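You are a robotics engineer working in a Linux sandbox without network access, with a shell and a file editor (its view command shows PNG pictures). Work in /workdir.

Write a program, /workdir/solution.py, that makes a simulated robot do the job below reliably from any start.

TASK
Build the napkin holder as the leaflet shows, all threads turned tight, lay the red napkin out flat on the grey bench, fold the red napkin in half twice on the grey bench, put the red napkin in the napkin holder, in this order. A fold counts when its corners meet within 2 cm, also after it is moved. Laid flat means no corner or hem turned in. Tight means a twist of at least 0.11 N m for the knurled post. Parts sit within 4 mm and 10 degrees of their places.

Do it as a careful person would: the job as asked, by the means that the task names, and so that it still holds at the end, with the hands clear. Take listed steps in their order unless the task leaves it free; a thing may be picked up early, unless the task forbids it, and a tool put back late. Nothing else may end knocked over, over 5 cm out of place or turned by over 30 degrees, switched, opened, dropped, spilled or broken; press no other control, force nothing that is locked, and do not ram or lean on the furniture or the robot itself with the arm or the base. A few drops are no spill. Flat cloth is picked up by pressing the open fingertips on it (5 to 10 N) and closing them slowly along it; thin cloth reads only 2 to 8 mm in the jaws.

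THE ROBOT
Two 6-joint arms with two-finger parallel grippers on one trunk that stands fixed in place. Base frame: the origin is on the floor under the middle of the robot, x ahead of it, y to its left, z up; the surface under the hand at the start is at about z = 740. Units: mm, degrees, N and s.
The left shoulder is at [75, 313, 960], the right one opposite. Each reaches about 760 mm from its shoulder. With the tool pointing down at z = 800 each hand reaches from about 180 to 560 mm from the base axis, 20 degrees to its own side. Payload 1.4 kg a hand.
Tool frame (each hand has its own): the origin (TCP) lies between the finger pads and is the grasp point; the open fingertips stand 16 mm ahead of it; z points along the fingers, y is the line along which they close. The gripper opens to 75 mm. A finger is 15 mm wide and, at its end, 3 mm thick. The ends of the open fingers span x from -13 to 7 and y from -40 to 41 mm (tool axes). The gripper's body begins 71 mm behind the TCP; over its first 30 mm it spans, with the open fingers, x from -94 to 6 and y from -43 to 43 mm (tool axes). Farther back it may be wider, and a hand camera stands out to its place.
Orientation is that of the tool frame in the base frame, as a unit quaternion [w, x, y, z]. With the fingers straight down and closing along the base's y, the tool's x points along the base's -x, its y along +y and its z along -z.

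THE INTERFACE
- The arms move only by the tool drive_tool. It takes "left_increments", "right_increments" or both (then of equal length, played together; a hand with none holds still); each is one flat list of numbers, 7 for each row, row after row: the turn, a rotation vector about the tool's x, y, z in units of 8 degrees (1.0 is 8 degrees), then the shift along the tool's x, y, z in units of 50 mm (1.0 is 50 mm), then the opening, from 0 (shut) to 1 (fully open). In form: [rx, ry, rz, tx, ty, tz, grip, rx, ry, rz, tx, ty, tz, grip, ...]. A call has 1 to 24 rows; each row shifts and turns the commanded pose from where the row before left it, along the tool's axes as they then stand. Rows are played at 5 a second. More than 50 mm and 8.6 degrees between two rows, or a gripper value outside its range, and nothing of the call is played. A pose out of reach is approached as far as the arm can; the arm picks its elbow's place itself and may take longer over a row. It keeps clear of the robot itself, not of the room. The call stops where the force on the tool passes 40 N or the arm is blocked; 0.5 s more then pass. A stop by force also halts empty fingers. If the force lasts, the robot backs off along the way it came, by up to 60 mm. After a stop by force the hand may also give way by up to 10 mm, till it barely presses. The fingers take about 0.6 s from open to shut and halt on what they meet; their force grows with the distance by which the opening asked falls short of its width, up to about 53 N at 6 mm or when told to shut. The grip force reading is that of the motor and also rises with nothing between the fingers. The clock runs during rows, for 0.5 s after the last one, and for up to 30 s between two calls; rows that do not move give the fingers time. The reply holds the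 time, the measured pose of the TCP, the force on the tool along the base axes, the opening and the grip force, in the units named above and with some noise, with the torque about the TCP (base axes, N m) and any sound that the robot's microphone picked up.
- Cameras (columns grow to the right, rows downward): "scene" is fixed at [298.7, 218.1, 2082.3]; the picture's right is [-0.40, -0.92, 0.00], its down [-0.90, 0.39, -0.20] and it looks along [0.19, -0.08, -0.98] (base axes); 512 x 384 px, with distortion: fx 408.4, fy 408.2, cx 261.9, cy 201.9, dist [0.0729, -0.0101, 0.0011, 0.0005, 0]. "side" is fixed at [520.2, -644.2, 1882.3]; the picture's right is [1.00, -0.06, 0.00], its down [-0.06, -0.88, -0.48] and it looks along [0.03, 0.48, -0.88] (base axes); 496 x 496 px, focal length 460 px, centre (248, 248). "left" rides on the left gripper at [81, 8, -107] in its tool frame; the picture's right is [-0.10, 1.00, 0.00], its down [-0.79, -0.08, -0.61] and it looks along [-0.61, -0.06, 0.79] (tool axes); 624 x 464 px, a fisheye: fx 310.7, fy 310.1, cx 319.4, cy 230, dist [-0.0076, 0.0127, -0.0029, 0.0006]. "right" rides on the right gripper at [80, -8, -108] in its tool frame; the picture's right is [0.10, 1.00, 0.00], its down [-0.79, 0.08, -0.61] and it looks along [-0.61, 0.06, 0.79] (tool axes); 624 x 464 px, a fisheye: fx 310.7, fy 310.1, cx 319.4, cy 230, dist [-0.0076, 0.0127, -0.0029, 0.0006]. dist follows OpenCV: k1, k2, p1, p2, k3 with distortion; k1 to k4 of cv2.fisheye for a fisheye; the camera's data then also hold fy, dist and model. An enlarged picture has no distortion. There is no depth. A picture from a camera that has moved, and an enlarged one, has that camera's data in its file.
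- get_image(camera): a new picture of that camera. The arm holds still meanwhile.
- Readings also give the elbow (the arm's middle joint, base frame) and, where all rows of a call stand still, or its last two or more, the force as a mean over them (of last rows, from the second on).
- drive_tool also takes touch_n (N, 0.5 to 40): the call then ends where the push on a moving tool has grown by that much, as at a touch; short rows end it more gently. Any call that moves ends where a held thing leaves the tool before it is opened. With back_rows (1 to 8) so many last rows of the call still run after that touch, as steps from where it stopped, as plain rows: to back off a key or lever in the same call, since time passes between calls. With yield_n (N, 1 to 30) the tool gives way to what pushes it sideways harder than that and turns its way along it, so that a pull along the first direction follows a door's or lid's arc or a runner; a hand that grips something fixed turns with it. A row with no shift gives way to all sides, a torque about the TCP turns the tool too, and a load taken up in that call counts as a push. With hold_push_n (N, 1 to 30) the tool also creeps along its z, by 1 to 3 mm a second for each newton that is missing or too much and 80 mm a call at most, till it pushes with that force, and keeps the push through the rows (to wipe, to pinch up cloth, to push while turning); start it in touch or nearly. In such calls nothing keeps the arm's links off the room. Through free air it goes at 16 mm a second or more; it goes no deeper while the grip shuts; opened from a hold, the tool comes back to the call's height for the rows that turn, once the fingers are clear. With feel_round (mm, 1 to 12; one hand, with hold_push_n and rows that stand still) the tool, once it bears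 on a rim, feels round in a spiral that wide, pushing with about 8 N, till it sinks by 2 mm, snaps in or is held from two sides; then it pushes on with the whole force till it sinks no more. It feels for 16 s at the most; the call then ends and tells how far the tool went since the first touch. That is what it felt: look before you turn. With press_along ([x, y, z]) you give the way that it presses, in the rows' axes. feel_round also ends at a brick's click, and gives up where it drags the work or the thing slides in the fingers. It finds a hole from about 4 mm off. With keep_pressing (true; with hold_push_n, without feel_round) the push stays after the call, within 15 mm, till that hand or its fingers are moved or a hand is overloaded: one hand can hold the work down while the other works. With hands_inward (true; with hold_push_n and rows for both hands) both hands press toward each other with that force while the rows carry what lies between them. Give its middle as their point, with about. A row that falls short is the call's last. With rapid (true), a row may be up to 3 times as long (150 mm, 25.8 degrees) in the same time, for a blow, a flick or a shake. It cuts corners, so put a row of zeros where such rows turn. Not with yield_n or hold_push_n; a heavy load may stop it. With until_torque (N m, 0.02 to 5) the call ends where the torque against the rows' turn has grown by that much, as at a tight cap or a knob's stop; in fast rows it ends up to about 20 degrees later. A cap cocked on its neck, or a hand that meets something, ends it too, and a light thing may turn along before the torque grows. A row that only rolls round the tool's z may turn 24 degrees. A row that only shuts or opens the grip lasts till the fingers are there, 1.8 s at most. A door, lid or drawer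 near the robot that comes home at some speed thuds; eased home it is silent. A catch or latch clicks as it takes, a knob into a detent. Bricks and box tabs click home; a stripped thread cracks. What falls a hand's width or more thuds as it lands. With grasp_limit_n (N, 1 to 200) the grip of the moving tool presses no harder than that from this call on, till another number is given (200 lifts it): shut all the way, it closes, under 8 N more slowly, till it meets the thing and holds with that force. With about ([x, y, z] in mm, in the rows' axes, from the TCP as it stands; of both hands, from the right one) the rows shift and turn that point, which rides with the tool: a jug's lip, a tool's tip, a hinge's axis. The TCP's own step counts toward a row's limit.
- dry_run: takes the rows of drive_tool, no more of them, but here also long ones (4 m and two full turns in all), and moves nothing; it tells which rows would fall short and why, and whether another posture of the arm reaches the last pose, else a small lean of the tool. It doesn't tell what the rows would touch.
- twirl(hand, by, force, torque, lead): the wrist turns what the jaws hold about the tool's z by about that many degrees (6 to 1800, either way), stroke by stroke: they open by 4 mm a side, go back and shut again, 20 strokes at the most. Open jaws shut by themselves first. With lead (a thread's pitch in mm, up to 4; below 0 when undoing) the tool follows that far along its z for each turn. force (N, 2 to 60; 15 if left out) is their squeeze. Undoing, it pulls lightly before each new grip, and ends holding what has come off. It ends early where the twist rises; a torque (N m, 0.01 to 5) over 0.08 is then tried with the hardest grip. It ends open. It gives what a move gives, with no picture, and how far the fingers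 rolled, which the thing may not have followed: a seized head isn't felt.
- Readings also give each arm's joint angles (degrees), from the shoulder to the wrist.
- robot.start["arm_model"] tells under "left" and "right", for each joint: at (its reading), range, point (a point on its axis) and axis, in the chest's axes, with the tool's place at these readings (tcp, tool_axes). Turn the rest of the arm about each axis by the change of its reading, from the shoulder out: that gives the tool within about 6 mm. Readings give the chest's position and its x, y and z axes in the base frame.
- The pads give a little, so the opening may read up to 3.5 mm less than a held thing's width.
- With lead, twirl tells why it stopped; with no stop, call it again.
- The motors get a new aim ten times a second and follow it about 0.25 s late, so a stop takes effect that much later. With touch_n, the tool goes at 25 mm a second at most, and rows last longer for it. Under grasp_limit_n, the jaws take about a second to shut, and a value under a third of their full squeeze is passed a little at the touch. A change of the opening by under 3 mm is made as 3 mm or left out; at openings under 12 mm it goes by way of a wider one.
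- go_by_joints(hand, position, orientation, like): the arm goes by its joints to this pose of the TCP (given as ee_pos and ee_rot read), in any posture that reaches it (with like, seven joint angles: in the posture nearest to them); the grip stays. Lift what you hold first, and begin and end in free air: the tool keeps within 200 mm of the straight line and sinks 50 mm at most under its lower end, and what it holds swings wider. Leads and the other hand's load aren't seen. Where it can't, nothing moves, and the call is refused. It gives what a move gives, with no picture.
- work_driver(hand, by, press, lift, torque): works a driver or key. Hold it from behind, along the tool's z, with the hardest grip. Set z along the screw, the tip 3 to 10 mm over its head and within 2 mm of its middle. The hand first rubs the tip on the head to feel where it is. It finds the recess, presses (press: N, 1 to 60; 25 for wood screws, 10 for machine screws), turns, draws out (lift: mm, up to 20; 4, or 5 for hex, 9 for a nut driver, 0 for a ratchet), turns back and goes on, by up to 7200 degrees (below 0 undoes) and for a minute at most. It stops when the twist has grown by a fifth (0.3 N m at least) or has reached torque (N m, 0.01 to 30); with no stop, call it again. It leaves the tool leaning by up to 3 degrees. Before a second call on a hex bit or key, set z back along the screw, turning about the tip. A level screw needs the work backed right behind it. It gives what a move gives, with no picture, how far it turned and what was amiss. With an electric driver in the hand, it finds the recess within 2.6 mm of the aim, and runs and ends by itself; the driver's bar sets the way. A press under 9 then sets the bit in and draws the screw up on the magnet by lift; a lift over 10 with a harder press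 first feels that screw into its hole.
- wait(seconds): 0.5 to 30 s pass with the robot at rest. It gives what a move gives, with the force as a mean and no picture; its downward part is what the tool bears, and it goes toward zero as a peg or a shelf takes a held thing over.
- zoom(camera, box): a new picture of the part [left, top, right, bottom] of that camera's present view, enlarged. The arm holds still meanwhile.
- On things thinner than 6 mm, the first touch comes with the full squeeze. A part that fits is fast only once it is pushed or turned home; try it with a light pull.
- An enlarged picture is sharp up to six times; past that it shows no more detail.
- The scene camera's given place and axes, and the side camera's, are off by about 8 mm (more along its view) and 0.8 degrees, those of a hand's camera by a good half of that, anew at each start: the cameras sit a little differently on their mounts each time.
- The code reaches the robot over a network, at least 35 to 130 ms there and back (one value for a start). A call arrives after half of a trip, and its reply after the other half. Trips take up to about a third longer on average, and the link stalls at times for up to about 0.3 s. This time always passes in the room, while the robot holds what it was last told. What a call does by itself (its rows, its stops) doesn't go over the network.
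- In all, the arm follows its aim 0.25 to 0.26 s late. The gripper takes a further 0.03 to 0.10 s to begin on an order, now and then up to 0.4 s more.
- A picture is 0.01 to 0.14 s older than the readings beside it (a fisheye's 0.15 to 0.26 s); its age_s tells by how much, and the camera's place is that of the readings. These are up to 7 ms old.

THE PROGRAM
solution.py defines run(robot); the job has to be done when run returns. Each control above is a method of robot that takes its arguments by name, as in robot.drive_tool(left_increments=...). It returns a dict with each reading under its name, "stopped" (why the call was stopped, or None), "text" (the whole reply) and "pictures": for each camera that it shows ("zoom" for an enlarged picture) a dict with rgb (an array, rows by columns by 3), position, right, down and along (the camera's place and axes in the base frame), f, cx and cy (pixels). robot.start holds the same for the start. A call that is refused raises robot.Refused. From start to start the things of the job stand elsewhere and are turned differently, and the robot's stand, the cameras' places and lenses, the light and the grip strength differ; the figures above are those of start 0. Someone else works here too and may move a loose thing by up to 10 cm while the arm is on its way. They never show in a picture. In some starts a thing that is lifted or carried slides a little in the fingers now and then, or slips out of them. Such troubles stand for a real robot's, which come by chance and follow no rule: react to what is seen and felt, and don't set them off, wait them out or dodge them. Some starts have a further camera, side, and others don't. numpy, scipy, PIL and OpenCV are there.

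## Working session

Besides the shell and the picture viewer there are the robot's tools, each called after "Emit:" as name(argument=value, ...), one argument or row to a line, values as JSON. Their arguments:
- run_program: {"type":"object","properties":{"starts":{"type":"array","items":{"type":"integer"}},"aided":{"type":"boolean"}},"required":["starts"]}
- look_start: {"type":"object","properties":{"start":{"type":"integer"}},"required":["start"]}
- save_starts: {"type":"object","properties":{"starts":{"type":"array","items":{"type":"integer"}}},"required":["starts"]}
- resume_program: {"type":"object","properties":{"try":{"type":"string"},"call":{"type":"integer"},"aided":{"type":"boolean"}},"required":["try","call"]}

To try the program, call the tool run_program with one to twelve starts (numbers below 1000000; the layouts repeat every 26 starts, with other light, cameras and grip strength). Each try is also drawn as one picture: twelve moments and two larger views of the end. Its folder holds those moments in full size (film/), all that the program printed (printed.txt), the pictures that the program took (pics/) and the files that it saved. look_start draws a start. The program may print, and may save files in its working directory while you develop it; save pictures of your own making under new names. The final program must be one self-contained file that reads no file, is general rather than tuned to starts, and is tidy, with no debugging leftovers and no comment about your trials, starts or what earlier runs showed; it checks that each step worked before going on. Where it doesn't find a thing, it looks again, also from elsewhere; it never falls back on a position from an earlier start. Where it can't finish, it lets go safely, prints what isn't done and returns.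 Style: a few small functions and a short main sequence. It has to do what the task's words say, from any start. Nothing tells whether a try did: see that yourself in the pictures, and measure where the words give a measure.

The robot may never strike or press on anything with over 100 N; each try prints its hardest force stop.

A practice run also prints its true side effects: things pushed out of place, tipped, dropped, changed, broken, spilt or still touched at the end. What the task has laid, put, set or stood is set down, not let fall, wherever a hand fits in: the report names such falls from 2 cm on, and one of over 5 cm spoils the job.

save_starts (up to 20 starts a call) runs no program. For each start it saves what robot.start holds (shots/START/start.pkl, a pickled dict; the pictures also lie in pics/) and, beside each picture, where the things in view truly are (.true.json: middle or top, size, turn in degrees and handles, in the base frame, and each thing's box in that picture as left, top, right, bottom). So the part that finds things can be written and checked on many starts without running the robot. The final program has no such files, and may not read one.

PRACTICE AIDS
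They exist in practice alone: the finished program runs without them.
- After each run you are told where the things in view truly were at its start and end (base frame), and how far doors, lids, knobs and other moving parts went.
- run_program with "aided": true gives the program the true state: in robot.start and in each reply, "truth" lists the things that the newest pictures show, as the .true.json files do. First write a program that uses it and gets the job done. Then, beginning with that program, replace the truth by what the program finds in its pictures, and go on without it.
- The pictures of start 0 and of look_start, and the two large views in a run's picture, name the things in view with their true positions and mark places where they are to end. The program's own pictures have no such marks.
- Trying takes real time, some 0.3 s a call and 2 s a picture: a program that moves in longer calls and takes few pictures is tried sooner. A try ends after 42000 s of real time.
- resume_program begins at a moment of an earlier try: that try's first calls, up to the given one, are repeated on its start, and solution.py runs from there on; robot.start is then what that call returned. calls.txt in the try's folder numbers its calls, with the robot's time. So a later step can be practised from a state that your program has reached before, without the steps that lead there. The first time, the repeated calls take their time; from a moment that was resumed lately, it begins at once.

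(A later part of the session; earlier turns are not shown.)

```bash
cd /workdir && cat > tests/t10.py <<'E'
def state(room, frame, fresh=True):
    if fresh: room.rig.robot.get_image(camera='scene')
    tc = tcs(room); p = carry(inv(frame), tc)
    return f'{pair_gaps(tc)[1]:3d} {pair_gaps(tc)[-1]:3d} x' + ' '.join('%4.0f' % v for v in p[:, 0]) + ' y' + ' '.join('%4.0f' % v for v in p[:, 1]) + ' z' + ' '.join('%3.0f' % v for v in p[:, 2])
def watch_hang(d): pass
def watch_pinch(rig, name): pass
def watch_down(d): pass
def brims(c, opened):
    opened, middle, half = c.side(opened)
    return [round(wave_shift(c.margin(middle + half * opened + s * square_to(opened), opened) * np.exp(-2j * np.pi * 37.5 / 50)), 1) for s in (-150, -100, -50, 0, 50, 100, 150)]
def go(room, c, d, name):
    tag[0] = name; require(d.grips, 'no grips ' + name); say(name, state(room, d.start, False), round(d.cost))
    d.play(c); c = look(room, name); say(' laid', state(room, getattr(d, 'end', d.start), False)); return c
def check_first_fold(*a): pass
def rescoop(room, c, inward, opened):
    pinches = crease_pinches(c, inward, opened)
    middle = free_place(room, (NAPKIN / 2, NAPKIN / 2 + 40), heading(room.bench[:, 0]), (400, 10))
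    return Scoop(room, [[p] for p in pinches], -pinches[0].closing, middle @ shift(-72), STOW_PULL).plan()
def rest(room, c, opened):
    s = plan_turn(room, c, opened); s.play(c); c = look(room, 't'); opened = s.turned(opened); say(' brims', brims(c, opened))
    d = plan_second_fold(room, c, opened); c = go(room, c, d, 'f2')
    if pair_gaps(c.tc)[-1] < 30: go(room, c, rescoop(room, c, d.end[:2, 0], d.turned(opened)), 's')
def chain(room, c):
    d = plan_first_fold(room, c); c = go(room, c, d, 'f1'); opened = d.end[:2, 0]; say(' brims', brims(c, opened))
    c = go(room, c, plan_tweak(room, c, opened), 'w'); say(' brims', brims(c, opened))
@guard
def run(robot):
    room, _ = restore(robot, f'090_start{start_no()}', {3: 73, 2: 71}[start_no()]); relink(room)
    for h in room.rig.hands: h.squeeze = 0
    chain(room, look(room, 'flat'))
E
python3 build.py tests/cloth_common.py tests/t10.py
```

```text
(no output)
```

Emit:
resume_program(
  try="139_start3",
  call=73,
  aided=true,
)

```text
start 3: the program ran to its end; ended at 198 s after 54 calls; force stops 0; side effects: none; picture: runs/144_start3/film.png
truly, at the start (base frame, mm): napkin holder middle [508.0, -368.0, 752.0], turned 42.0 degrees; name plate middle [340.0, 391.0, 769.0], turned -103.0 degrees; wire rail middle [527.0, 383.0, 778.0], turned -103.0 degrees; knurled post middle [647.0, 407.0, 751.0], turned 43.0 degrees; wire rail middle [510.0, 315.0, 778.0], turned -103.0 degrees; knurled post middle [386.0, 378.0, 760.0], turned -58.0 degrees; red napkin middle [506.0, -6.0, 759.0], its own corners [[539.0, 16.0, 741.0], [593.0, -76.0, 742.0], [491.0, -103.0, 741.0], [377.0, 105.0, 741.0]], 24% lying open; grey bench top [648.0, -20.0, 740.0], turned -90.0 degrees; napkin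 holder top [508.0, -368.0, 752.0], turned 42.0 degrees; rail board middle [465.0, 361.0, 755.0], turned -103.0 degrees
truly, at the end (base frame, mm): napkin holder middle [508.0, -368.0, 752.0], turned 42.0 degrees; name plate middle [340.0, 391.0, 769.0], turned -103.0 degrees; wire rail middle [527.0, 383.0, 778.0], turned -103.0 degrees; knurled post middle [647.0, 407.0, 751.0], turned 43.0 degrees; wire rail middle [510.0, 315.0, 778.0], turned -103.0 degrees; knurled post middle [386.0, 378.0, 760.0], turned -58.0 degrees; red napkin middle [390.0, 41.0, 742.0], its own corners [[482.0, 228.0, 741.0], [477.0, -144.0, 741.0], [474.0, -144.0, 746.0], [480.0, 218.0, 742.0]], 50% lying open; grey bench top [648.0, -20.0, 740.0], turned -90.0 degrees; napkin holder top [508.0, -368.0, 752.0], turned 42.0 degrees; rail board middle [465.0, 361.0, 755.0], turned -103.0 degrees
f1 369 530 x-187 -183  185  182 y 191 -184 -188  185 z -1  -1   3  -1 1
 laid   8 381 x 171  172  171  171 y 190 -185 -191  185 z -1  -1   4   0
 brims [np.float64(-2.7), np.float64(-2.6), np.float64(-1.8), np.float64(-2.1), np.float64(-2.4), np.float64(-1.5), np.float64(-1.8)]
w   8 381 x 154  154  153  154 y 191 -184 -190  186 z -1  -1   4   0 0
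 laid  10 372 x 143  137  134  141 y 188 -183 -183  179 z -1  -1   4   0
 brims [np.float64(-1.2), np.float64(2.7), np.float64(8.9), np.float64(11.6), np.float64(7.1), np.float64(3.8), np.float64(0.3)]
```

```bash
cd /workdir && ./py - <<'E'
from sub import sub
sub('tests/t10.py',"""'w'); say(' brims', brims(c, opened))
""","""'w'); say(' brims', brims(c, opened))
    rest(room, c, opened)
""")
sub('tests/t10.py',"return [round(wave_shift(","return [round(float(wave_shift(")
sub('tests/t10.py',"37.5 / 50)), 1)","37.5 / 50))), 1)")
E
python3 build.py tests/cloth_common.py tests/t10.py; cd dev; rm -f ../a.png; ../py pick.py 144 2 640 3/f1 3/w
```

```text
(no output)
```

View /workdir/a.png

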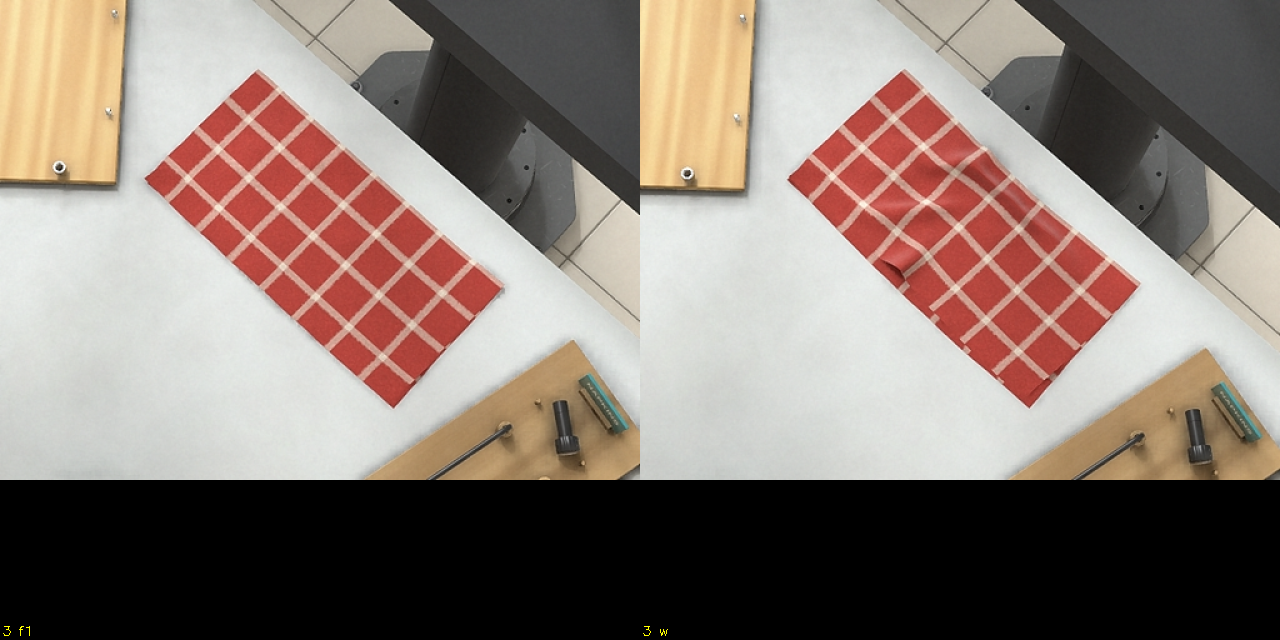

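Emit:
resume_program(
  try="140_start2",
  call=71,
  aided=true,
)

```text
start 2: the program ran to its end; ended at 288 s after 92 calls; force stops 0; side effects: none; picture: runs/145_start2/film.png
truly, at the start (base frame, mm): napkin holder middle [501.0, -301.0, 752.0], turned -152.0 degrees; name plate middle [334.0, 392.0, 769.0], turned -69.0 degrees; wire rail middle [491.0, 491.0, 778.0], turned -69.0 degrees; knurled post middle [388.0, 492.0, 757.0], turned -115.0 degrees; wire rail middle [517.0, 426.0, 778.0], turned -69.0 degrees; knurled post middle [673.0, 387.0, 751.0], turned 4.0 degrees; red napkin middle [492.0, 147.0, 760.0], its own corners [[519.0, 202.0, 741.0], [597.0, 111.0, 741.0], [521.0, 47.0, 741.0], [347.0, 227.0, 741.0]], 24% lying open; grey bench top [648.0, 80.0, 740.0], turned -90.0 degrees; napkin holder top [501.0, -301.0, 752.0], turned -152.0 degrees; rail board middle [453.0, 439.0, 755.0], turned -69.0 degrees
truly, at the end (base frame, mm): napkin holder middle [501.0, -301.0, 752.0], turned -152.0 degrees; name plate middle [334.0, 392.0, 769.0], turned -69.0 degrees; wire rail middle [491.0, 491.0, 778.0], turned -69.0 degrees; knurled post middle [388.0, 492.0, 757.0], turned -115.0 degrees; wire rail middle [517.0, 426.0, 778.0], turned -69.0 degrees; knurled post middle [673.0, 387.0, 751.0], turned 4.0 degrees; red napkin middle [434.0, 80.0, 748.0], its own corners [[510.0, 153.0, 764.0], [570.0, 36.0, 744.0], [511.0, 196.0, 741.0], [490.0, 191.0, 741.0]], 31% lying open; grey bench top [648.0, 80.0, 740.0], turned -90.0 degrees; napkin holder top [501.0, -301.0, 752.0], turned -152.0 degrees; rail board middle [453.0, 439.0, 755.0], turned -69.0 degrees
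f1 368 525 x-181 -186  182  185 y 196 -182 -183  186 z -1  -1  -1  -1 1
 laid   7 378 x 175  167  174  176 y 193 -185 -183  190 z -1  -1  -1  -1
 brims [-3.5, -2.7, -1.8, -1.9, -2.1, -2.2, -2.1]
w   7 378 x 157  147  154  158 y 191 -187 -185  188 z -1  -1  -1  -1 0
 laid   5 376 x 140  134  138  140 y 191 -185 -182  186 z -1  -1  -1   0
 brims [-3.1, -1.9, -1.9, -1.0, -1.1, -2.1, -1.5]
 brims [-3.2, -2.9, -1.8, -0.8, -1.4, -1.4, -2.1]
f2   5 376 x-190  186  183 -185 y  82   81   84   83 z -1  -1  -1   0 12
 laid  49 174 x 172  232  173  152 y  49  -68   92   87 z 22   2  -1  -1
```

```bash
cd /workdir && for r in 144_start3 145_start2; do sed -n '/^w /,/^ brims/p' runs/$r/log.txt | cut -c1-150 | head -12; done; cd dev; rm -f ../a.png; ../py pick.py 145 3 520 2/f1 2/w 2/f2
```

```text
w   8 381 x 154  154  153  154 y 191 -184 -190  186 z -1  -1   4   0 0
   seen left [-2  2] 0.9797294 0.76556396484375
   pinched 1.5 [('left', 1.7)]
[checkpoint w: call 127]
w open 0.5 share 0.49: sim 197 real 203 call 127
 laid  10 372 x 143  137  134  141 y 188 -183 -183  179 z -1  -1   4   0
 brims [np.float64(-1.2), np.float64(2.7), np.float64(8.9), np.float64(11.6), np.float64(7.1), np.float64(3.8), np.float64(0.3)]
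w   7 378 x 157  147  154  158 y 191 -187 -185  188 z -1  -1  -1  -1 0
   seen left [-2  2] 0.9648343 0.759521484375
   pinched 1.5 [('left', 1.8)]
[checkpoint w: call 125]
w open 0.49 share 0.49: sim 200 real 193 call 125
 laid   5 376 x 140  134  138  140 y 191 -185 -182  186 z -1  -1  -1   0
 brims [-3.1, -1.9, -1.9, -1.0, -1.1, -2.1, -1.5]
```

View /workdir/a.png

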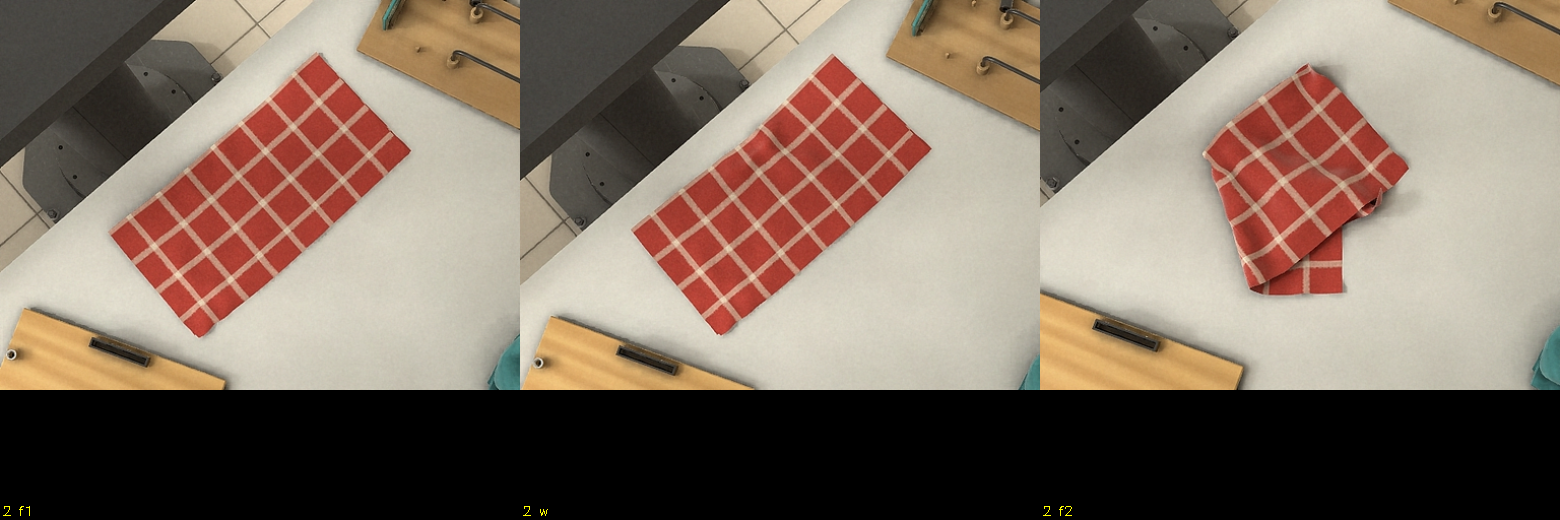

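```bash
cd /workdir && for d in runs/126_start{11,13,2,24,5,9}; do echo "== $d"; grep -B22 -m1 "checkpoint f1_" $d/log.txt | grep -E "after|pinched|down|seen" | cut -c1-100 | tr '\n' ';' | sed 's/  */ /g'; echo; grep -m1 "ST f1.*laid" $d/log.txt; done; sed -n '/^f1 /,/laid/p' runs/122_start3/log.txt | head; for r in 144_start3 145_start2; do sed -n '/^f1 3/,/laid/p' runs/$r/log.txt | grep -E "after|pinched|down"; done
```

```text
== runs/126_start11
 seen right [-2 -2] 0.9843858 0.79827880859375; pinched 1.5 [('left', 1.7), ('right', 1.7)]; down [1.7, 1.7]; seen left [-1 3] 0.98758143 0.7640503875968992; seen right [-3 -2] 0.97795945 0.7742853682170543; pinched 1.5 [('left', 2.0), ('right', 2.0)]; after left 10.0; after right -4.7; pinched 3.0 [('left', 2.0), ('right', 2.6)]; after left 7.2; after right -1.8; pinched 0.0 [('left', 1.7)]; after left 1.5; down [1.7, 2.0];
ST f1_5 laid 383 x 174  165  140  152 y-177 -171  204  196 z -1   0   2  -1
== runs/126_start13
 seen left [0 3] 0.89825714 0.806640625; seen right [-1 -1] 0.9724591 0.802490234375; pinched 1.5 [('left', 2.2), ('right', 2.2)]; down [2.2, 2.2]; seen left [ 0 -1] 0.95292145 0.77679443359375; seen right [0 3] 0.927512 0.8017578125; pinched 1.5 [('left', 2.2), ('right', 2.0)]; after left -1.6; after right 6.9; pinched 3.0 [('right', 1.7)]; after right 3.8; pinched 0.0 [('right', 2.0)]; after right 3.8; pinched 1.5 [('right', 2.2)]; after right 2.8; down [2.2, 2.2];
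ST f1_13 laid 384 x 169  156  139  154 y 189 -187 -193  178 z -1  -1  16   0
== runs/126_start2
 down [2.1, 2.3]; seen left [-4 1] 0.99125415 0.75555419921875; seen right [-1 5] 0.9763583 0.8165283203125; pinched 1.5 [('left', 1.8), ('right', 2.1)]; down [1.8, 2.1]; seen left [-3 2] 0.9905413 0.76092529296875; seen right [-1 3] 0.9389786 0.7891845703125; pinched 1.5 [('left', 0.8), ('right', 1.8)]; after right 5.7; seen left [-15 4] 0.92820466 0.75537109375; pinched 3.0 [('left', 1.8), ('right', 2.3)]; after left -2.3; after right 0.8; down [1.8, 2.1];
ST f1_2 laid 386 x 176  166  149  123 y 191 -184 -167  200 z -1  -1   1   0
== runs/126_start24
 seen left [-2 1] 0.97065014 0.7620849609375; seen right [-4 7] 0.93508184 0.80487060546875; pinched 1.5 [('left', 2.2), ('right', 2.4)]; down [2.2, 2.2]; seen left [-3 1] 0.98219705 0.75042724609375; seen right [-4 8] 0.9035357 0.7991943359375; pinched 1.5 [('left', 1.9), ('right', 1.9)]; after left 0.6; after right 8.6; pinched 3.0 [('right', 2.2)]; after right 0.7; down [1.9, 2.2];
ST f1_12 laid 380 x 173  169  150  157 y 195 -182 -184  190 z -1  -1   2   0
== runs/126_start5
 seen left [-3 1] 0.9934385 0.776611328125; seen right [-3 2] 0.9327933 0.81219482421875; pinched 1.5 [('left', 1.8), ('right', 2.2)]; down [1.8, 2.2]; seen left [-3 0] 0.9954271 0.77496337890625; seen right [-4 -1] 0.9753464 0.75958251953125; pinched 1.5 [('left', 1.8), ('right', 1.8)]; after left -3.7; after right 12.1; pinched 3.0 [('left', 1.5), ('right', 1.8)]; after left 3.5; after right 8.1; pinched 0.0 [('right', 2.0)]; after right 1.5; down [1.2, 2.0];
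ST f1_5 laid 388 x 190  156  135  148 y 179 -198 -205  169 z -1  -1  -1   0
== runs/126_start9
 seen left [-1 0] 0.99287546 0.783187984496124; seen right [-1 1] 0.9965455 0.75811767578125; pinched 1.5 [('left', 2.2), ('right', 2.2)]; down [2.2, 2.2]; seen left [0 2] 0.9880491 0.7762451171875; seen right [-4 2] 0.9834858 0.77880859375; pinched 1.5 [('left', 1.7), ('right', 2.2)]; after left 3.6; after right -7.9; pinched 3.0 [('left', 1.7), ('right', 2.5)]; after left 2.3; after right -6.2; pinched 0.0 [('right', 2.5)]; after right -2.0; down [1.7, 2.2];
ST f1_15 laid 376 x 151  163  195  183 y 189 -182 -181  193 z  3   9  -1  -1
f1 530 x-192 -190  178  177 y 192  183  188  185 z -1  -1   3  -1 [54.7, 55.1] 3
   seen left [-2  3] 0.9833763 0.78167724609375
   seen right [-1 -2] 0.9806445 0.76751708984375
   pinched 1.5 [('left', 2.0), ('right', 2.0)]
   after left -4.5
   after right -1.7
   pinched 3.0 [('left', 1.7)]
   after left 1.0
   lift None [1.7, 2.0]
   pull None
   pinched 1.5 [('left', 2.0), ('right', 1.7)]
   after left -0.4
   after right -1.3
   down [2.0, 1.7]
   pinched 1.5 [('left', 2.3), ('right', 1.8)]
   after left 0.8
   after right -1.5
   down [2.3, 1.8]
```

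```bash
cd /workdir && grep -h "checkpoint f1" runs/144_start3/log.txt runs/145_start2/log.txt; cat > tests/t11.py <<'E'
def tweak(room, c, opened, along, inset, opening, shut, tilt, press, still=0.0):
    """still: +1 outer finger stands, -1 inner finger stands"""
    rig = room.rig; opened, middle, half = c.side(opened)
    pinch = Pinch(c.edge(middle - half * opened + along * square_to(opened), -opened) + inset * opened, opened, opening=opening, press=press)
    d = min((Tweak(room, pinch).plan(hand) for hand in rig.hands), key=lambda t: t.cost)
    d.approach(c, {h: opening for h in d.grips}); (hand, path), = d.paths(0, 1).items()
    tool = moved(path[0] @ pose(FINGERTIPS) @ turn(X, tilt * np.sign(path[0][:2, 1] @ opened)) @ pose(-FINGERTIPS), 4 * Z)
    sweep(rig, {hand: [tool]}, 20); hand.settle(tool, 2.0, 1)
    tool = moved(tool, seen_shift(hand, c, pinch.place, np.zeros(3))); hand.settle(tool, 1.3, 3)
    rest = moved(hand.aim, -6 * Z); way = np.r_[opened, 0]
    def at_(w, share, z=0.0, j=0.0): return hand.pushing(moved(rest, -still * (opening - w) / 2 * way + z * Z), -share * press * Z, FINGERTIPS) @ shift(j), w
    ws = np.linspace(opening, shut, 1 + int((opening - shut) / 4))[1:]
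    rig.drive({hand: [at_(opening, s) for s in (0, .3, .6, 1, 1)] + [at_(w, 1, 0, .6 * (i % 2)) for i, w in enumerate([*ws, shut, shut])]})
    w = hand.width
    rig.drive({hand: [at_(shut, .5), at_(shut, 0), at_(shut, 0, 10), at_(shut, 0, 25), at_(shut, 0, 55)]})
    return w
VARS = {3: [(0, 30, 40, 26, -2, 10), (-110, 30, 40, 26, -2, 18), (110, 14, 44, 28, 0, 10)],
        2: [(0, 30, 40, 26, -2, 10), (-110, 30, 40, 26, -2, 18), (110, 14, 44, 28, 0, 10)]}
@guard
def run(robot):
    room, _ = restore(robot, *{3: ('144_start3', 111), 2: ('145_start2', 109)}[start_no()]); relink(room)
    c = look(room, 'f1'); opened = X[:2]; say(' brims', brims(c, opened))
    for i, v in enumerate(VARS[start_no()]):
        w = tweak(room, c, opened, *v); c = look(room, f'w{i}'); say(v, w, brims(c, opened), pair_gaps(c.tc)[:2])
E
```

```text
[checkpoint f1: call 110]
[checkpoint f1: call 108]
```

```bash
cd /workdir && sed -i "s/'144_start3', 111/'144_start3', 110/; s/'145_start2', 109/'145_start2', 108/" tests/t11.py && python3 build.py tests/cloth_common.py tests/t10.py tests/t11.py
```

```text
(no output)
```

Emit:
resume_program(
  try="145_start2",
  call=108,
  aided=true,
)

```text
start 2: the program ran to its end; ended at 237 s after 40 calls; force stops 0; side effects: none; picture: runs/146_start2/film.png
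truly, at the start (base frame, mm): napkin holder middle [501.0, -301.0, 752.0], turned -152.0 degrees; name plate middle [334.0, 392.0, 769.0], turned -69.0 degrees; wire rail middle [491.0, 491.0, 778.0], turned -69.0 degrees; knurled post middle [388.0, 492.0, 757.0], turned -115.0 degrees; wire rail middle [517.0, 426.0, 778.0], turned -69.0 degrees; knurled post middle [673.0, 387.0, 751.0], turned 4.0 degrees; red napkin middle [492.0, 147.0, 760.0], its own corners [[519.0, 202.0, 741.0], [597.0, 111.0, 741.0], [521.0, 47.0, 741.0], [347.0, 227.0, 741.0]], 24% lying open; grey bench top [648.0, 80.0, 740.0], turned -90.0 degrees; napkin holder top [501.0, -301.0, 752.0], turned -152.0 degrees; rail board middle [453.0, 439.0, 755.0], turned -69.0 degrees
truly, at the end (base frame, mm): napkin holder middle [501.0, -301.0, 752.0], turned -152.0 degrees; name plate middle [334.0, 392.0, 769.0], turned -69.0 degrees; wire rail middle [491.0, 491.0, 778.0], turned -69.0 degrees; knurled post middle [388.0, 492.0, 757.0], turned -115.0 degrees; wire rail middle [517.0, 426.0, 778.0], turned -69.0 degrees; knurled post middle [673.0, 387.0, 751.0], turned 4.0 degrees; red napkin middle [398.0, 95.0, 741.0], its own corners [[486.0, 283.0, 741.0], [478.0, -94.0, 741.0], [481.0, -91.0, 741.0], [487.0, 279.0, 741.0]], 50% lying open; grey bench top [648.0, 80.0, 740.0], turned -90.0 degrees; napkin holder top [501.0, -301.0, 752.0], turned -152.0 degrees; rail board middle [453.0, 439.0, 755.0], turned -69.0 degrees
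 brims [-3.3, -3.2, -1.6, -1.8, -3.1, -2.3, -2.3]
(0, 30, 40, 26, -2, 10) 24.7 [-3.1, -2.7, -2.3, -1.8, -2.7, -2.4, -2.5] [3, 7]
(-110, 30, 40, 26, -2, 18) 26.3 [-2.2, -2.4, -1.8, -1.8, -1.9, -2.3, -2.5] [3, 7]
(110, 14, 44, 28, 0, 10) 27.3 [-3.1, -2.0, -1.6, -2.4, -2.7, -1.4, -1.5] [4, 4]
```

```bash
cd /workdir && cat > tests/t11.py <<'E'
def tweak(room, c, opened, along, inset, opening, tilt, press, lift, back):
    rig = room.rig; opened, middle, half = c.side(opened)
    pinch = Pinch(c.edge(middle - half * opened + along * square_to(opened), -opened) + inset * opened, opened, opening=opening, press=press)
    d = min((Tweak(room, pinch).plan(hand) for hand in rig.hands), key=lambda t: t.cost)
    d.approach(c, {h: opening for h in d.grips}); (hand, path), = d.paths(0, 1).items()
    tool = moved(path[0] @ pose(FINGERTIPS) @ turn(X, tilt * np.sign(path[0][:2, 1] @ opened)) @ pose(-FINGERTIPS), 4 * Z)
    sweep(rig, {hand: [tool]}, 20); hand.settle(tool, 1.3, 3)
    press_and_close(rig, {hand: pinch}); w = [hand.width]; rest = hand.aim; way = np.r_[opened, 0]
    if lift:
        hand.go(moved(rest, lift * Z), 15); w.append(hand.width)
        keep(rig.zoom(rig.overview(), box(*zip(c.outline.min(0) - 30, c.outline.max(0) + 30), (CLOTH_Z,))), 'up')
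    hand.go(moved(rest, 5 * Z - back * way), 15)
    rig.drive({hand: [(moved(rest, z * Z - (back + o / 2) * way), o) for o, z in ((12, 5), (24, 5), (24, 5), (24, 25), (24, 55))]})
    return w
VARS = [(0, 28, 36, -2, 9, 0, 4), (0, 14, 44, 0, 9, 0, 4), (0, 110, 36, 0, 9, 40, 4), (0, 65, 36, 0, 9, 30, 4)]
@guard
def run(robot):
    room, _ = restore(robot, *{3: ('144_start3', 110), 2: ('145_start2', 108)}[start_no()]); relink(room)
    c = look(room, 'f1'); opened = X[:2]
    v = VARS[run_no() - 147]
    w = tweak(room, c, opened, *v); c = look(room, 'w'); say(v, w, brims(c, opened), pair_gaps(c.tc)[:2])
E
python3 build.py tests/cloth_common.py tests/t10.py tests/t11.py
```

```text
(no output)
```

Emit:
resume_program(
  try="145_start2",
  call=108,
  aided=true,
)

```text
start 2: the program ran to its end; ended at 197 s after 15 calls; force stops 0; side effects: none; picture: runs/147_start2/film.png
truly, at the start (base frame, mm): napkin holder middle [501.0, -301.0, 752.0], turned -152.0 degrees; name plate middle [334.0, 392.0, 769.0], turned -69.0 degrees; wire rail middle [491.0, 491.0, 778.0], turned -69.0 degrees; knurled post middle [388.0, 492.0, 757.0], turned -115.0 degrees; wire rail middle [517.0, 426.0, 778.0], turned -69.0 degrees; knurled post middle [673.0, 387.0, 751.0], turned 4.0 degrees; red napkin middle [492.0, 147.0, 760.0], its own corners [[519.0, 202.0, 741.0], [597.0, 111.0, 741.0], [521.0, 47.0, 741.0], [347.0, 227.0, 741.0]], 24% lying open; grey bench top [648.0, 80.0, 740.0], turned -90.0 degrees; napkin holder top [501.0, -301.0, 752.0], turned -152.0 degrees; rail board middle [453.0, 439.0, 755.0], turned -69.0 degrees
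truly, at the end (base frame, mm): napkin holder middle [501.0, -301.0, 752.0], turned -152.0 degrees; name plate middle [334.0, 392.0, 769.0], turned -69.0 degrees; wire rail middle [491.0, 491.0, 778.0], turned -69.0 degrees; knurled post middle [388.0, 492.0, 757.0], turned -115.0 degrees; wire rail middle [517.0, 426.0, 778.0], turned -69.0 degrees; knurled post middle [673.0, 387.0, 751.0], turned 4.0 degrees; red napkin middle [403.0, 88.0, 741.0], its own corners [[493.0, 277.0, 741.0], [485.0, -100.0, 741.0], [490.0, -96.0, 741.0], [494.0, 273.0, 741.0]], 51% lying open; grey bench top [648.0, 80.0, 740.0], turned -90.0 degrees; napkin holder top [501.0, -301.0, 752.0], turned -152.0 degrees; rail board middle [453.0, 439.0, 755.0], turned -69.0 degrees
(0, 28, 36, -2, 9, 0, 4) [0.0] [-3.3, -1.8, -1.3, -1.9, -1.9, -2.4, -2.0] [4, 6]
```

Emit:
resume_program(
  try="145_start2",
  call=108,
  aided=true,
)

```text
start 2: the program ran to its end; ended at 197 s after 14 calls; force stops 0; side effects: none; picture: runs/148_start2/film.png
truly, at the start (base frame, mm): napkin holder middle [501.0, -301.0, 752.0], turned -152.0 degrees; name plate middle [334.0, 392.0, 769.0], turned -69.0 degrees; wire rail middle [491.0, 491.0, 778.0], turned -69.0 degrees; knurled post middle [388.0, 492.0, 757.0], turned -115.0 degrees; wire rail middle [517.0, 426.0, 778.0], turned -69.0 degrees; knurled post middle [673.0, 387.0, 751.0], turned 4.0 degrees; red napkin middle [492.0, 147.0, 760.0], its own corners [[519.0, 202.0, 741.0], [597.0, 111.0, 741.0], [521.0, 47.0, 741.0], [347.0, 227.0, 741.0]], 24% lying open; grey bench top [648.0, 80.0, 740.0], turned -90.0 degrees; napkin holder top [501.0, -301.0, 752.0], turned -152.0 degrees; rail board middle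 [453.0, 439.0, 755.0], turned -69.0 degrees
truly, at the end (base frame, mm): napkin holder middle [501.0, -301.0, 752.0], turned -152.0 degrees; name plate middle [334.0, 392.0, 769.0], turned -69.0 degrees; wire rail middle [491.0, 491.0, 778.0], turned -69.0 degrees; knurled post middle [388.0, 492.0, 757.0], turned -115.0 degrees; wire rail middle [517.0, 426.0, 778.0], turned -69.0 degrees; knurled post middle [673.0, 387.0, 751.0], turned 4.0 degrees; red napkin middle [395.0, 88.0, 742.0], its own corners [[485.0, 276.0, 741.0], [479.0, -100.0, 741.0], [481.0, -90.0, 741.0], [484.0, 267.0, 742.0]], 50% lying open; grey bench top [648.0, 80.0, 740.0], turned -90.0 degrees; napkin holder top [501.0, -301.0, 752.0], turned -152.0 degrees; rail board middle [453.0, 439.0, 755.0], turned -69.0 degrees
(0, 14, 44, 0, 9, 0, 4) [7.8] [-3.2, 0.4, 4.6, 7.5, 4.1, 2.2, 0.3] [9, 10]
```

Emit:
resume_program(
  try="145_start2",
  call=108,
  aided=true,
)

```text
start 2: the program ran to its end; ended at 199 s after 17 calls; force stops 0; side effects: none; picture: runs/149_start2/film.png
truly, at the start (base frame, mm): napkin holder middle [501.0, -301.0, 752.0], turned -152.0 degrees; name plate middle [334.0, 392.0, 769.0], turned -69.0 degrees; wire rail middle [491.0, 491.0, 778.0], turned -69.0 degrees; knurled post middle [388.0, 492.0, 757.0], turned -115.0 degrees; wire rail middle [517.0, 426.0, 778.0], turned -69.0 degrees; knurled post middle [673.0, 387.0, 751.0], turned 4.0 degrees; red napkin middle [492.0, 147.0, 760.0], its own corners [[519.0, 202.0, 741.0], [597.0, 111.0, 741.0], [521.0, 47.0, 741.0], [347.0, 227.0, 741.0]], 24% lying open; grey bench top [648.0, 80.0, 740.0], turned -90.0 degrees; napkin holder top [501.0, -301.0, 752.0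], turned -152.0 degrees; rail board middle [453.0, 439.0, 755.0], turned -69.0 degrees
truly, at the end (base frame, mm): napkin holder middle [501.0, -301.0, 752.0], turned -152.0 degrees; name plate middle [334.0, 392.0, 769.0], turned -69.0 degrees; wire rail middle [491.0, 491.0, 778.0], turned -69.0 degrees; knurled post middle [388.0, 492.0, 757.0], turned -115.0 degrees; wire rail middle [517.0, 426.0, 778.0], turned -69.0 degrees; knurled post middle [673.0, 387.0, 751.0], turned 4.0 degrees; red napkin middle [400.0, 93.0, 742.0], its own corners [[492.0, 276.0, 741.0], [484.0, -95.0, 741.0], [504.0, -63.0, 741.0], [493.0, 266.0, 742.0]], 49% lying open; grey bench top [648.0, 80.0, 740.0], turned -90.0 degrees; napkin holder top [501.0, -301.0, 752.0], turned -152.0 degrees; rail board middle [453.0, 439.0, 755.0], turned -69.0 degrees
(0, 110, 36, 0, 9, 40, 4) [1.3, 1.3] [-1.6, -3.1, -3.6, 1.9, 1.9, 0.3, -1.0] [10, 38]
```

Emit:
resume_program(
  try="145_start2",
  call=108,
  aided=true,
)

```text
start 2: the program ran to its end; ended at 215 s after 27 calls; force stops 0; side effects: none; picture: runs/150_start2/film.png
truly, at the start (base frame, mm): napkin holder middle [501.0, -301.0, 752.0], turned -152.0 degrees; name plate middle [334.0, 392.0, 769.0], turned -69.0 degrees; wire rail middle [491.0, 491.0, 778.0], turned -69.0 degrees; knurled post middle [388.0, 492.0, 757.0], turned -115.0 degrees; wire rail middle [517.0, 426.0, 778.0], turned -69.0 degrees; knurled post middle [673.0, 387.0, 751.0], turned 4.0 degrees; red napkin middle [492.0, 147.0, 760.0], its own corners [[519.0, 202.0, 741.0], [597.0, 111.0, 741.0], [521.0, 47.0, 741.0], [347.0, 227.0, 741.0]], 24% lying open; grey bench top [648.0, 80.0, 740.0], turned -90.0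 degrees; napkin holder top [501.0, -301.0, 752.0], turned -152.0 degrees; rail board middle [453.0, 439.0, 755.0], turned -69.0 degrees
truly, at the end (base frame, mm): napkin holder middle [501.0, -301.0, 752.0], turned -152.0 degrees; name plate middle [334.0, 392.0, 769.0], turned -69.0 degrees; wire rail middle [491.0, 491.0, 778.0], turned -69.0 degrees; knurled post middle [388.0, 492.0, 757.0], turned -115.0 degrees; wire rail middle [517.0, 426.0, 778.0], turned -69.0 degrees; knurled post middle [673.0, 387.0, 751.0], turned 4.0 degrees; red napkin middle [397.0, 88.0, 742.0], its own corners [[491.0, 275.0, 741.0], [483.0, -100.0, 741.0], [488.0, -79.0, 741.0], [493.0, 258.0, 742.0]], 50% lying open; grey bench top [648.0, 80.0, 740.0], turned -90.0 degrees; napkin holder top [501.0, -301.0, 752.0], turned -152.0 degrees; rail board middle [453.0, 439.0, 755.0], turned -69.0 degrees
(0, 65, 36, 0, 9, 30, 4) [8.3, 1.8] [-1.9, 3.0, 17.7, 18.0, 10.7, 3.7, -1.3] [17, 22]
```

```bash
cd /workdir && grep -h "checkpoint w" runs/144_start3/log.txt runs/148_start2/log.txt; cat > tests/t12.py <<'E'
@guard
def run(robot):
    room, _ = restore(robot, *{3: ('144_start3', 127), 2: ('148_start2', 122)}[start_no()]); relink(room)
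    rest(room, look(room, 'w'), X[:2])
E
python3 build.py tests/cloth_common.py tests/t10.py tests/t12.py
```

```text
[checkpoint w: call 127]
[checkpoint w: call 122]
```

Emit:
resume_program(
  try="148_start2",
  call=122,
  aided=true,
)

```text
start 2: the program ran to its end; ended at 341 s after 84 calls; force stops 0; side effects: napkin is still touched; picture: runs/151_start2/film.png
truly, at the start (base frame, mm): napkin holder middle [501.0, -301.0, 752.0], turned -152.0 degrees; name plate middle [334.0, 392.0, 769.0], turned -69.0 degrees; wire rail middle [491.0, 491.0, 778.0], turned -69.0 degrees; knurled post middle [388.0, 492.0, 757.0], turned -115.0 degrees; wire rail middle [517.0, 426.0, 778.0], turned -69.0 degrees; knurled post middle [673.0, 387.0, 751.0], turned 4.0 degrees; red napkin middle [492.0, 147.0, 760.0], its own corners [[519.0, 202.0, 741.0], [597.0, 111.0, 741.0], [521.0, 47.0, 741.0], [347.0, 227.0, 741.0]], 24% lying open; grey bench top [648.0, 80.0, 740.0], turned -90.0 degrees; napkin holder top [501.0, -301.0, 752.0], turned -152.0 degrees; rail board middle [453.0, 439.0, 755.0], turned -69.0 degrees
truly, at the end (base frame, mm): napkin holder middle [501.0, -301.0, 752.0], turned -152.0 degrees; name plate middle [334.0, 392.0, 769.0], turned -69.0 degrees; wire rail middle [491.0, 491.0, 778.0], turned -69.0 degrees; knurled post middle [388.0, 492.0, 757.0], turned -115.0 degrees; wire rail middle [517.0, 426.0, 778.0], turned -69.0 degrees; knurled post middle [673.0, 387.0, 751.0], turned 4.0 degrees; red napkin middle [439.0, 62.0, 744.0], its own corners [[337.0, 232.0, 741.0], [630.0, 40.0, 741.0], [620.0, 50.0, 741.0], [343.0, 229.0, 742.0]], 46% lying open; grey bench top [648.0, 80.0, 740.0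], turned -90.0 degrees; napkin holder top [501.0, -301.0, 752.0], turned -152.0 degrees; rail board middle [453.0, 439.0, 755.0], turned -69.0 degrees; teal t-shirt middle [882.0, 250.0, 781.0], its own corners (two of the hem, then the upper outer ends) [[838.0, 114.0, 742.0], [863.0, 250.0, 741.0], [959.0, 164.0, 743.0], [803.0, 180.0, 741.0]], the middle of its top edge [891.0, 389.0, 749.0], 13% lying open
 brims [-3.6, 0.7, 4.3, 6.8, 4.0, 2.0, 0.3]
f2  10 377 x-189  188  178 -179 y  89   85   86   88 z -1  -1  -1   0 12
EXC Mishap('a pinch did not take') ['rest:3048', 'go:3040', 'play:2373', 'require:31']
```

Emit:
resume_program(
  try="144_start3",
  call=127,
  aided=true,
)

```text
start 3: the program ran to its end; ended at 345 s after 73 calls; force stops 1, the hardest at 48 N; side effects: none; picture: runs/152_start3/film.png
truly, at the start (base frame, mm): napkin holder middle [508.0, -368.0, 752.0], turned 42.0 degrees; name plate middle [340.0, 391.0, 769.0], turned -103.0 degrees; wire rail middle [527.0, 383.0, 778.0], turned -103.0 degrees; knurled post middle [647.0, 407.0, 751.0], turned 43.0 degrees; wire rail middle [510.0, 315.0, 778.0], turned -103.0 degrees; knurled post middle [386.0, 378.0, 760.0], turned -58.0 degrees; red napkin middle [506.0, -6.0, 759.0], its own corners [[539.0, 16.0, 741.0], [593.0, -76.0, 742.0], [491.0, -103.0, 741.0], [377.0, 105.0, 741.0]], 24% lying open; grey bench top [648.0, -20.0, 740.0], turned -90.0 degrees; napkin holder top [508.0, -368.0, 752.0], turned 42.0 degrees; rail board middle [465.0, 361.0, 755.0], turned -103.0 degrees
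truly, at the end (base frame, mm): napkin holder middle [508.0, -368.0, 752.0], turned 42.0 degrees; name plate middle [340.0, 391.0, 769.0], turned -103.0 degrees; wire rail middle [527.0, 383.0, 778.0], turned -103.0 degrees; knurled post middle [647.0, 407.0, 751.0], turned 43.0 degrees; wire rail middle [510.0, 315.0, 778.0], turned -103.0 degrees; knurled post middle [386.0, 378.0, 760.0], turned -58.0 degrees; red napkin middle [426.0, 10.0, 742.0], its own corners [[516.0, 102.0, 741.0], [518.0, 100.0, 742.0], [517.0, 98.0, 748.0], [502.0, 101.0, 741.0]], 26% lying open; grey bench top [648.0, -20.0, 740.0], turned -90.0 degrees; napkin holder top [508.0, -368.0, 752.0], turned 42.0 degrees; rail board middle [465.0, 361.0, 755.0], turned -103.0 degrees
 brims [-1.2, 3.0, 8.9, 10.4, 6.7, 4.0, 1.1]
f2  11 375 x-191  184  184 -180 y  81   89   86   79 z -1  -1   3   0 11
 laid   6  14 x 170  170  170  159 y  97   95   93   96 z -1   1   7  -1
s   6  14 x 190  190  190  179 y  86   84   82   86 z -1   1   7  -1 9
 laid   6  17 x 184  186  185  170 y  91   89   87   90 z -1   0   6  -1
```

```bash
cd /workdir && for r in 151_start2 152_start3; do sed -n '/^f2  /,$p' runs/$r/log.txt | grep -vE "File|^    |Trace|checkp" | cut -c1-150 | head -30; done; cd dev; rm -f ../a.png; cp ../runs/151_start2/t.png ../runs/152_start3/t2.png; ../py pick.py 152 2 640 3/t2 3/t 3/f2 3/s
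```

```text
f2  10 377 x-189  188  178 -179 y  89   85   86   88 z -1  -1  -1   0 12
   seen left [-5  0] 0.99282575 0.79473876953125
   seen right [ 3 10] 0.90177363 0.88330078125
   pinched 1.5 [('left', 1.8), ('right', 2.1)]
   after left 7.5
   after right 8.6
   pinched 3.0 [('left', 2.1), ('right', 3.1)]
   after left 7.6
   after right 10.6
   pinched 0.0 [('left', 0.0), ('right', 3.1)]
   after right -13.1
   pinched 1.5 [('left', 0.0), ('right', 3.1)]
   after right -11.7
<run_path>.Mishap: a pinch did not take

EXC Mishap('a pinch did not take') ['rest:3048', 'go:3040', 'play:2373', 'require:31']
f2  11 375 x-191  184  184 -180 y  81   89   86   79 z -1  -1   3   0 11
   seen left [-2  1] 0.9922632 0.809814453125
   seen right [2 8] 0.83275545 0.8873291015625
   pinched 1.5 [('left', 2.0), ('right', 1.7)]
   after left -0.1
   after right 3.8
   down [2.0, 1.7]
f2 open 0.26 share 0.25: sim 294 real 275 call 167
 laid   6  14 x 170  170  170  159 y  97   95   93   96 z -1   1   7  -1
s   6  14 x 190  190  190  179 y  86   84   82   86 z -1   1   7  -1 9
   seen left [ 6 -3] 0.9261896 0.89666748046875
   seen right [12 16] 0.9007645 0.8909912109375
   [178 stopped] stopped in row 7 (left hand): the force on the tool passed its limit at 48 N (the readings are from after the stop); the commanded po
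   scooped stopped in row 7 (left hand): the force on the tool passed i [1.7, 3.7]
   down [1.7, 3.4]
s open 0.26 share 0.26: sim 344 real 382 call 200
 laid   6  17 x 184  186  185  170 y  91   89   87   90 z -1   0   6  -1
```

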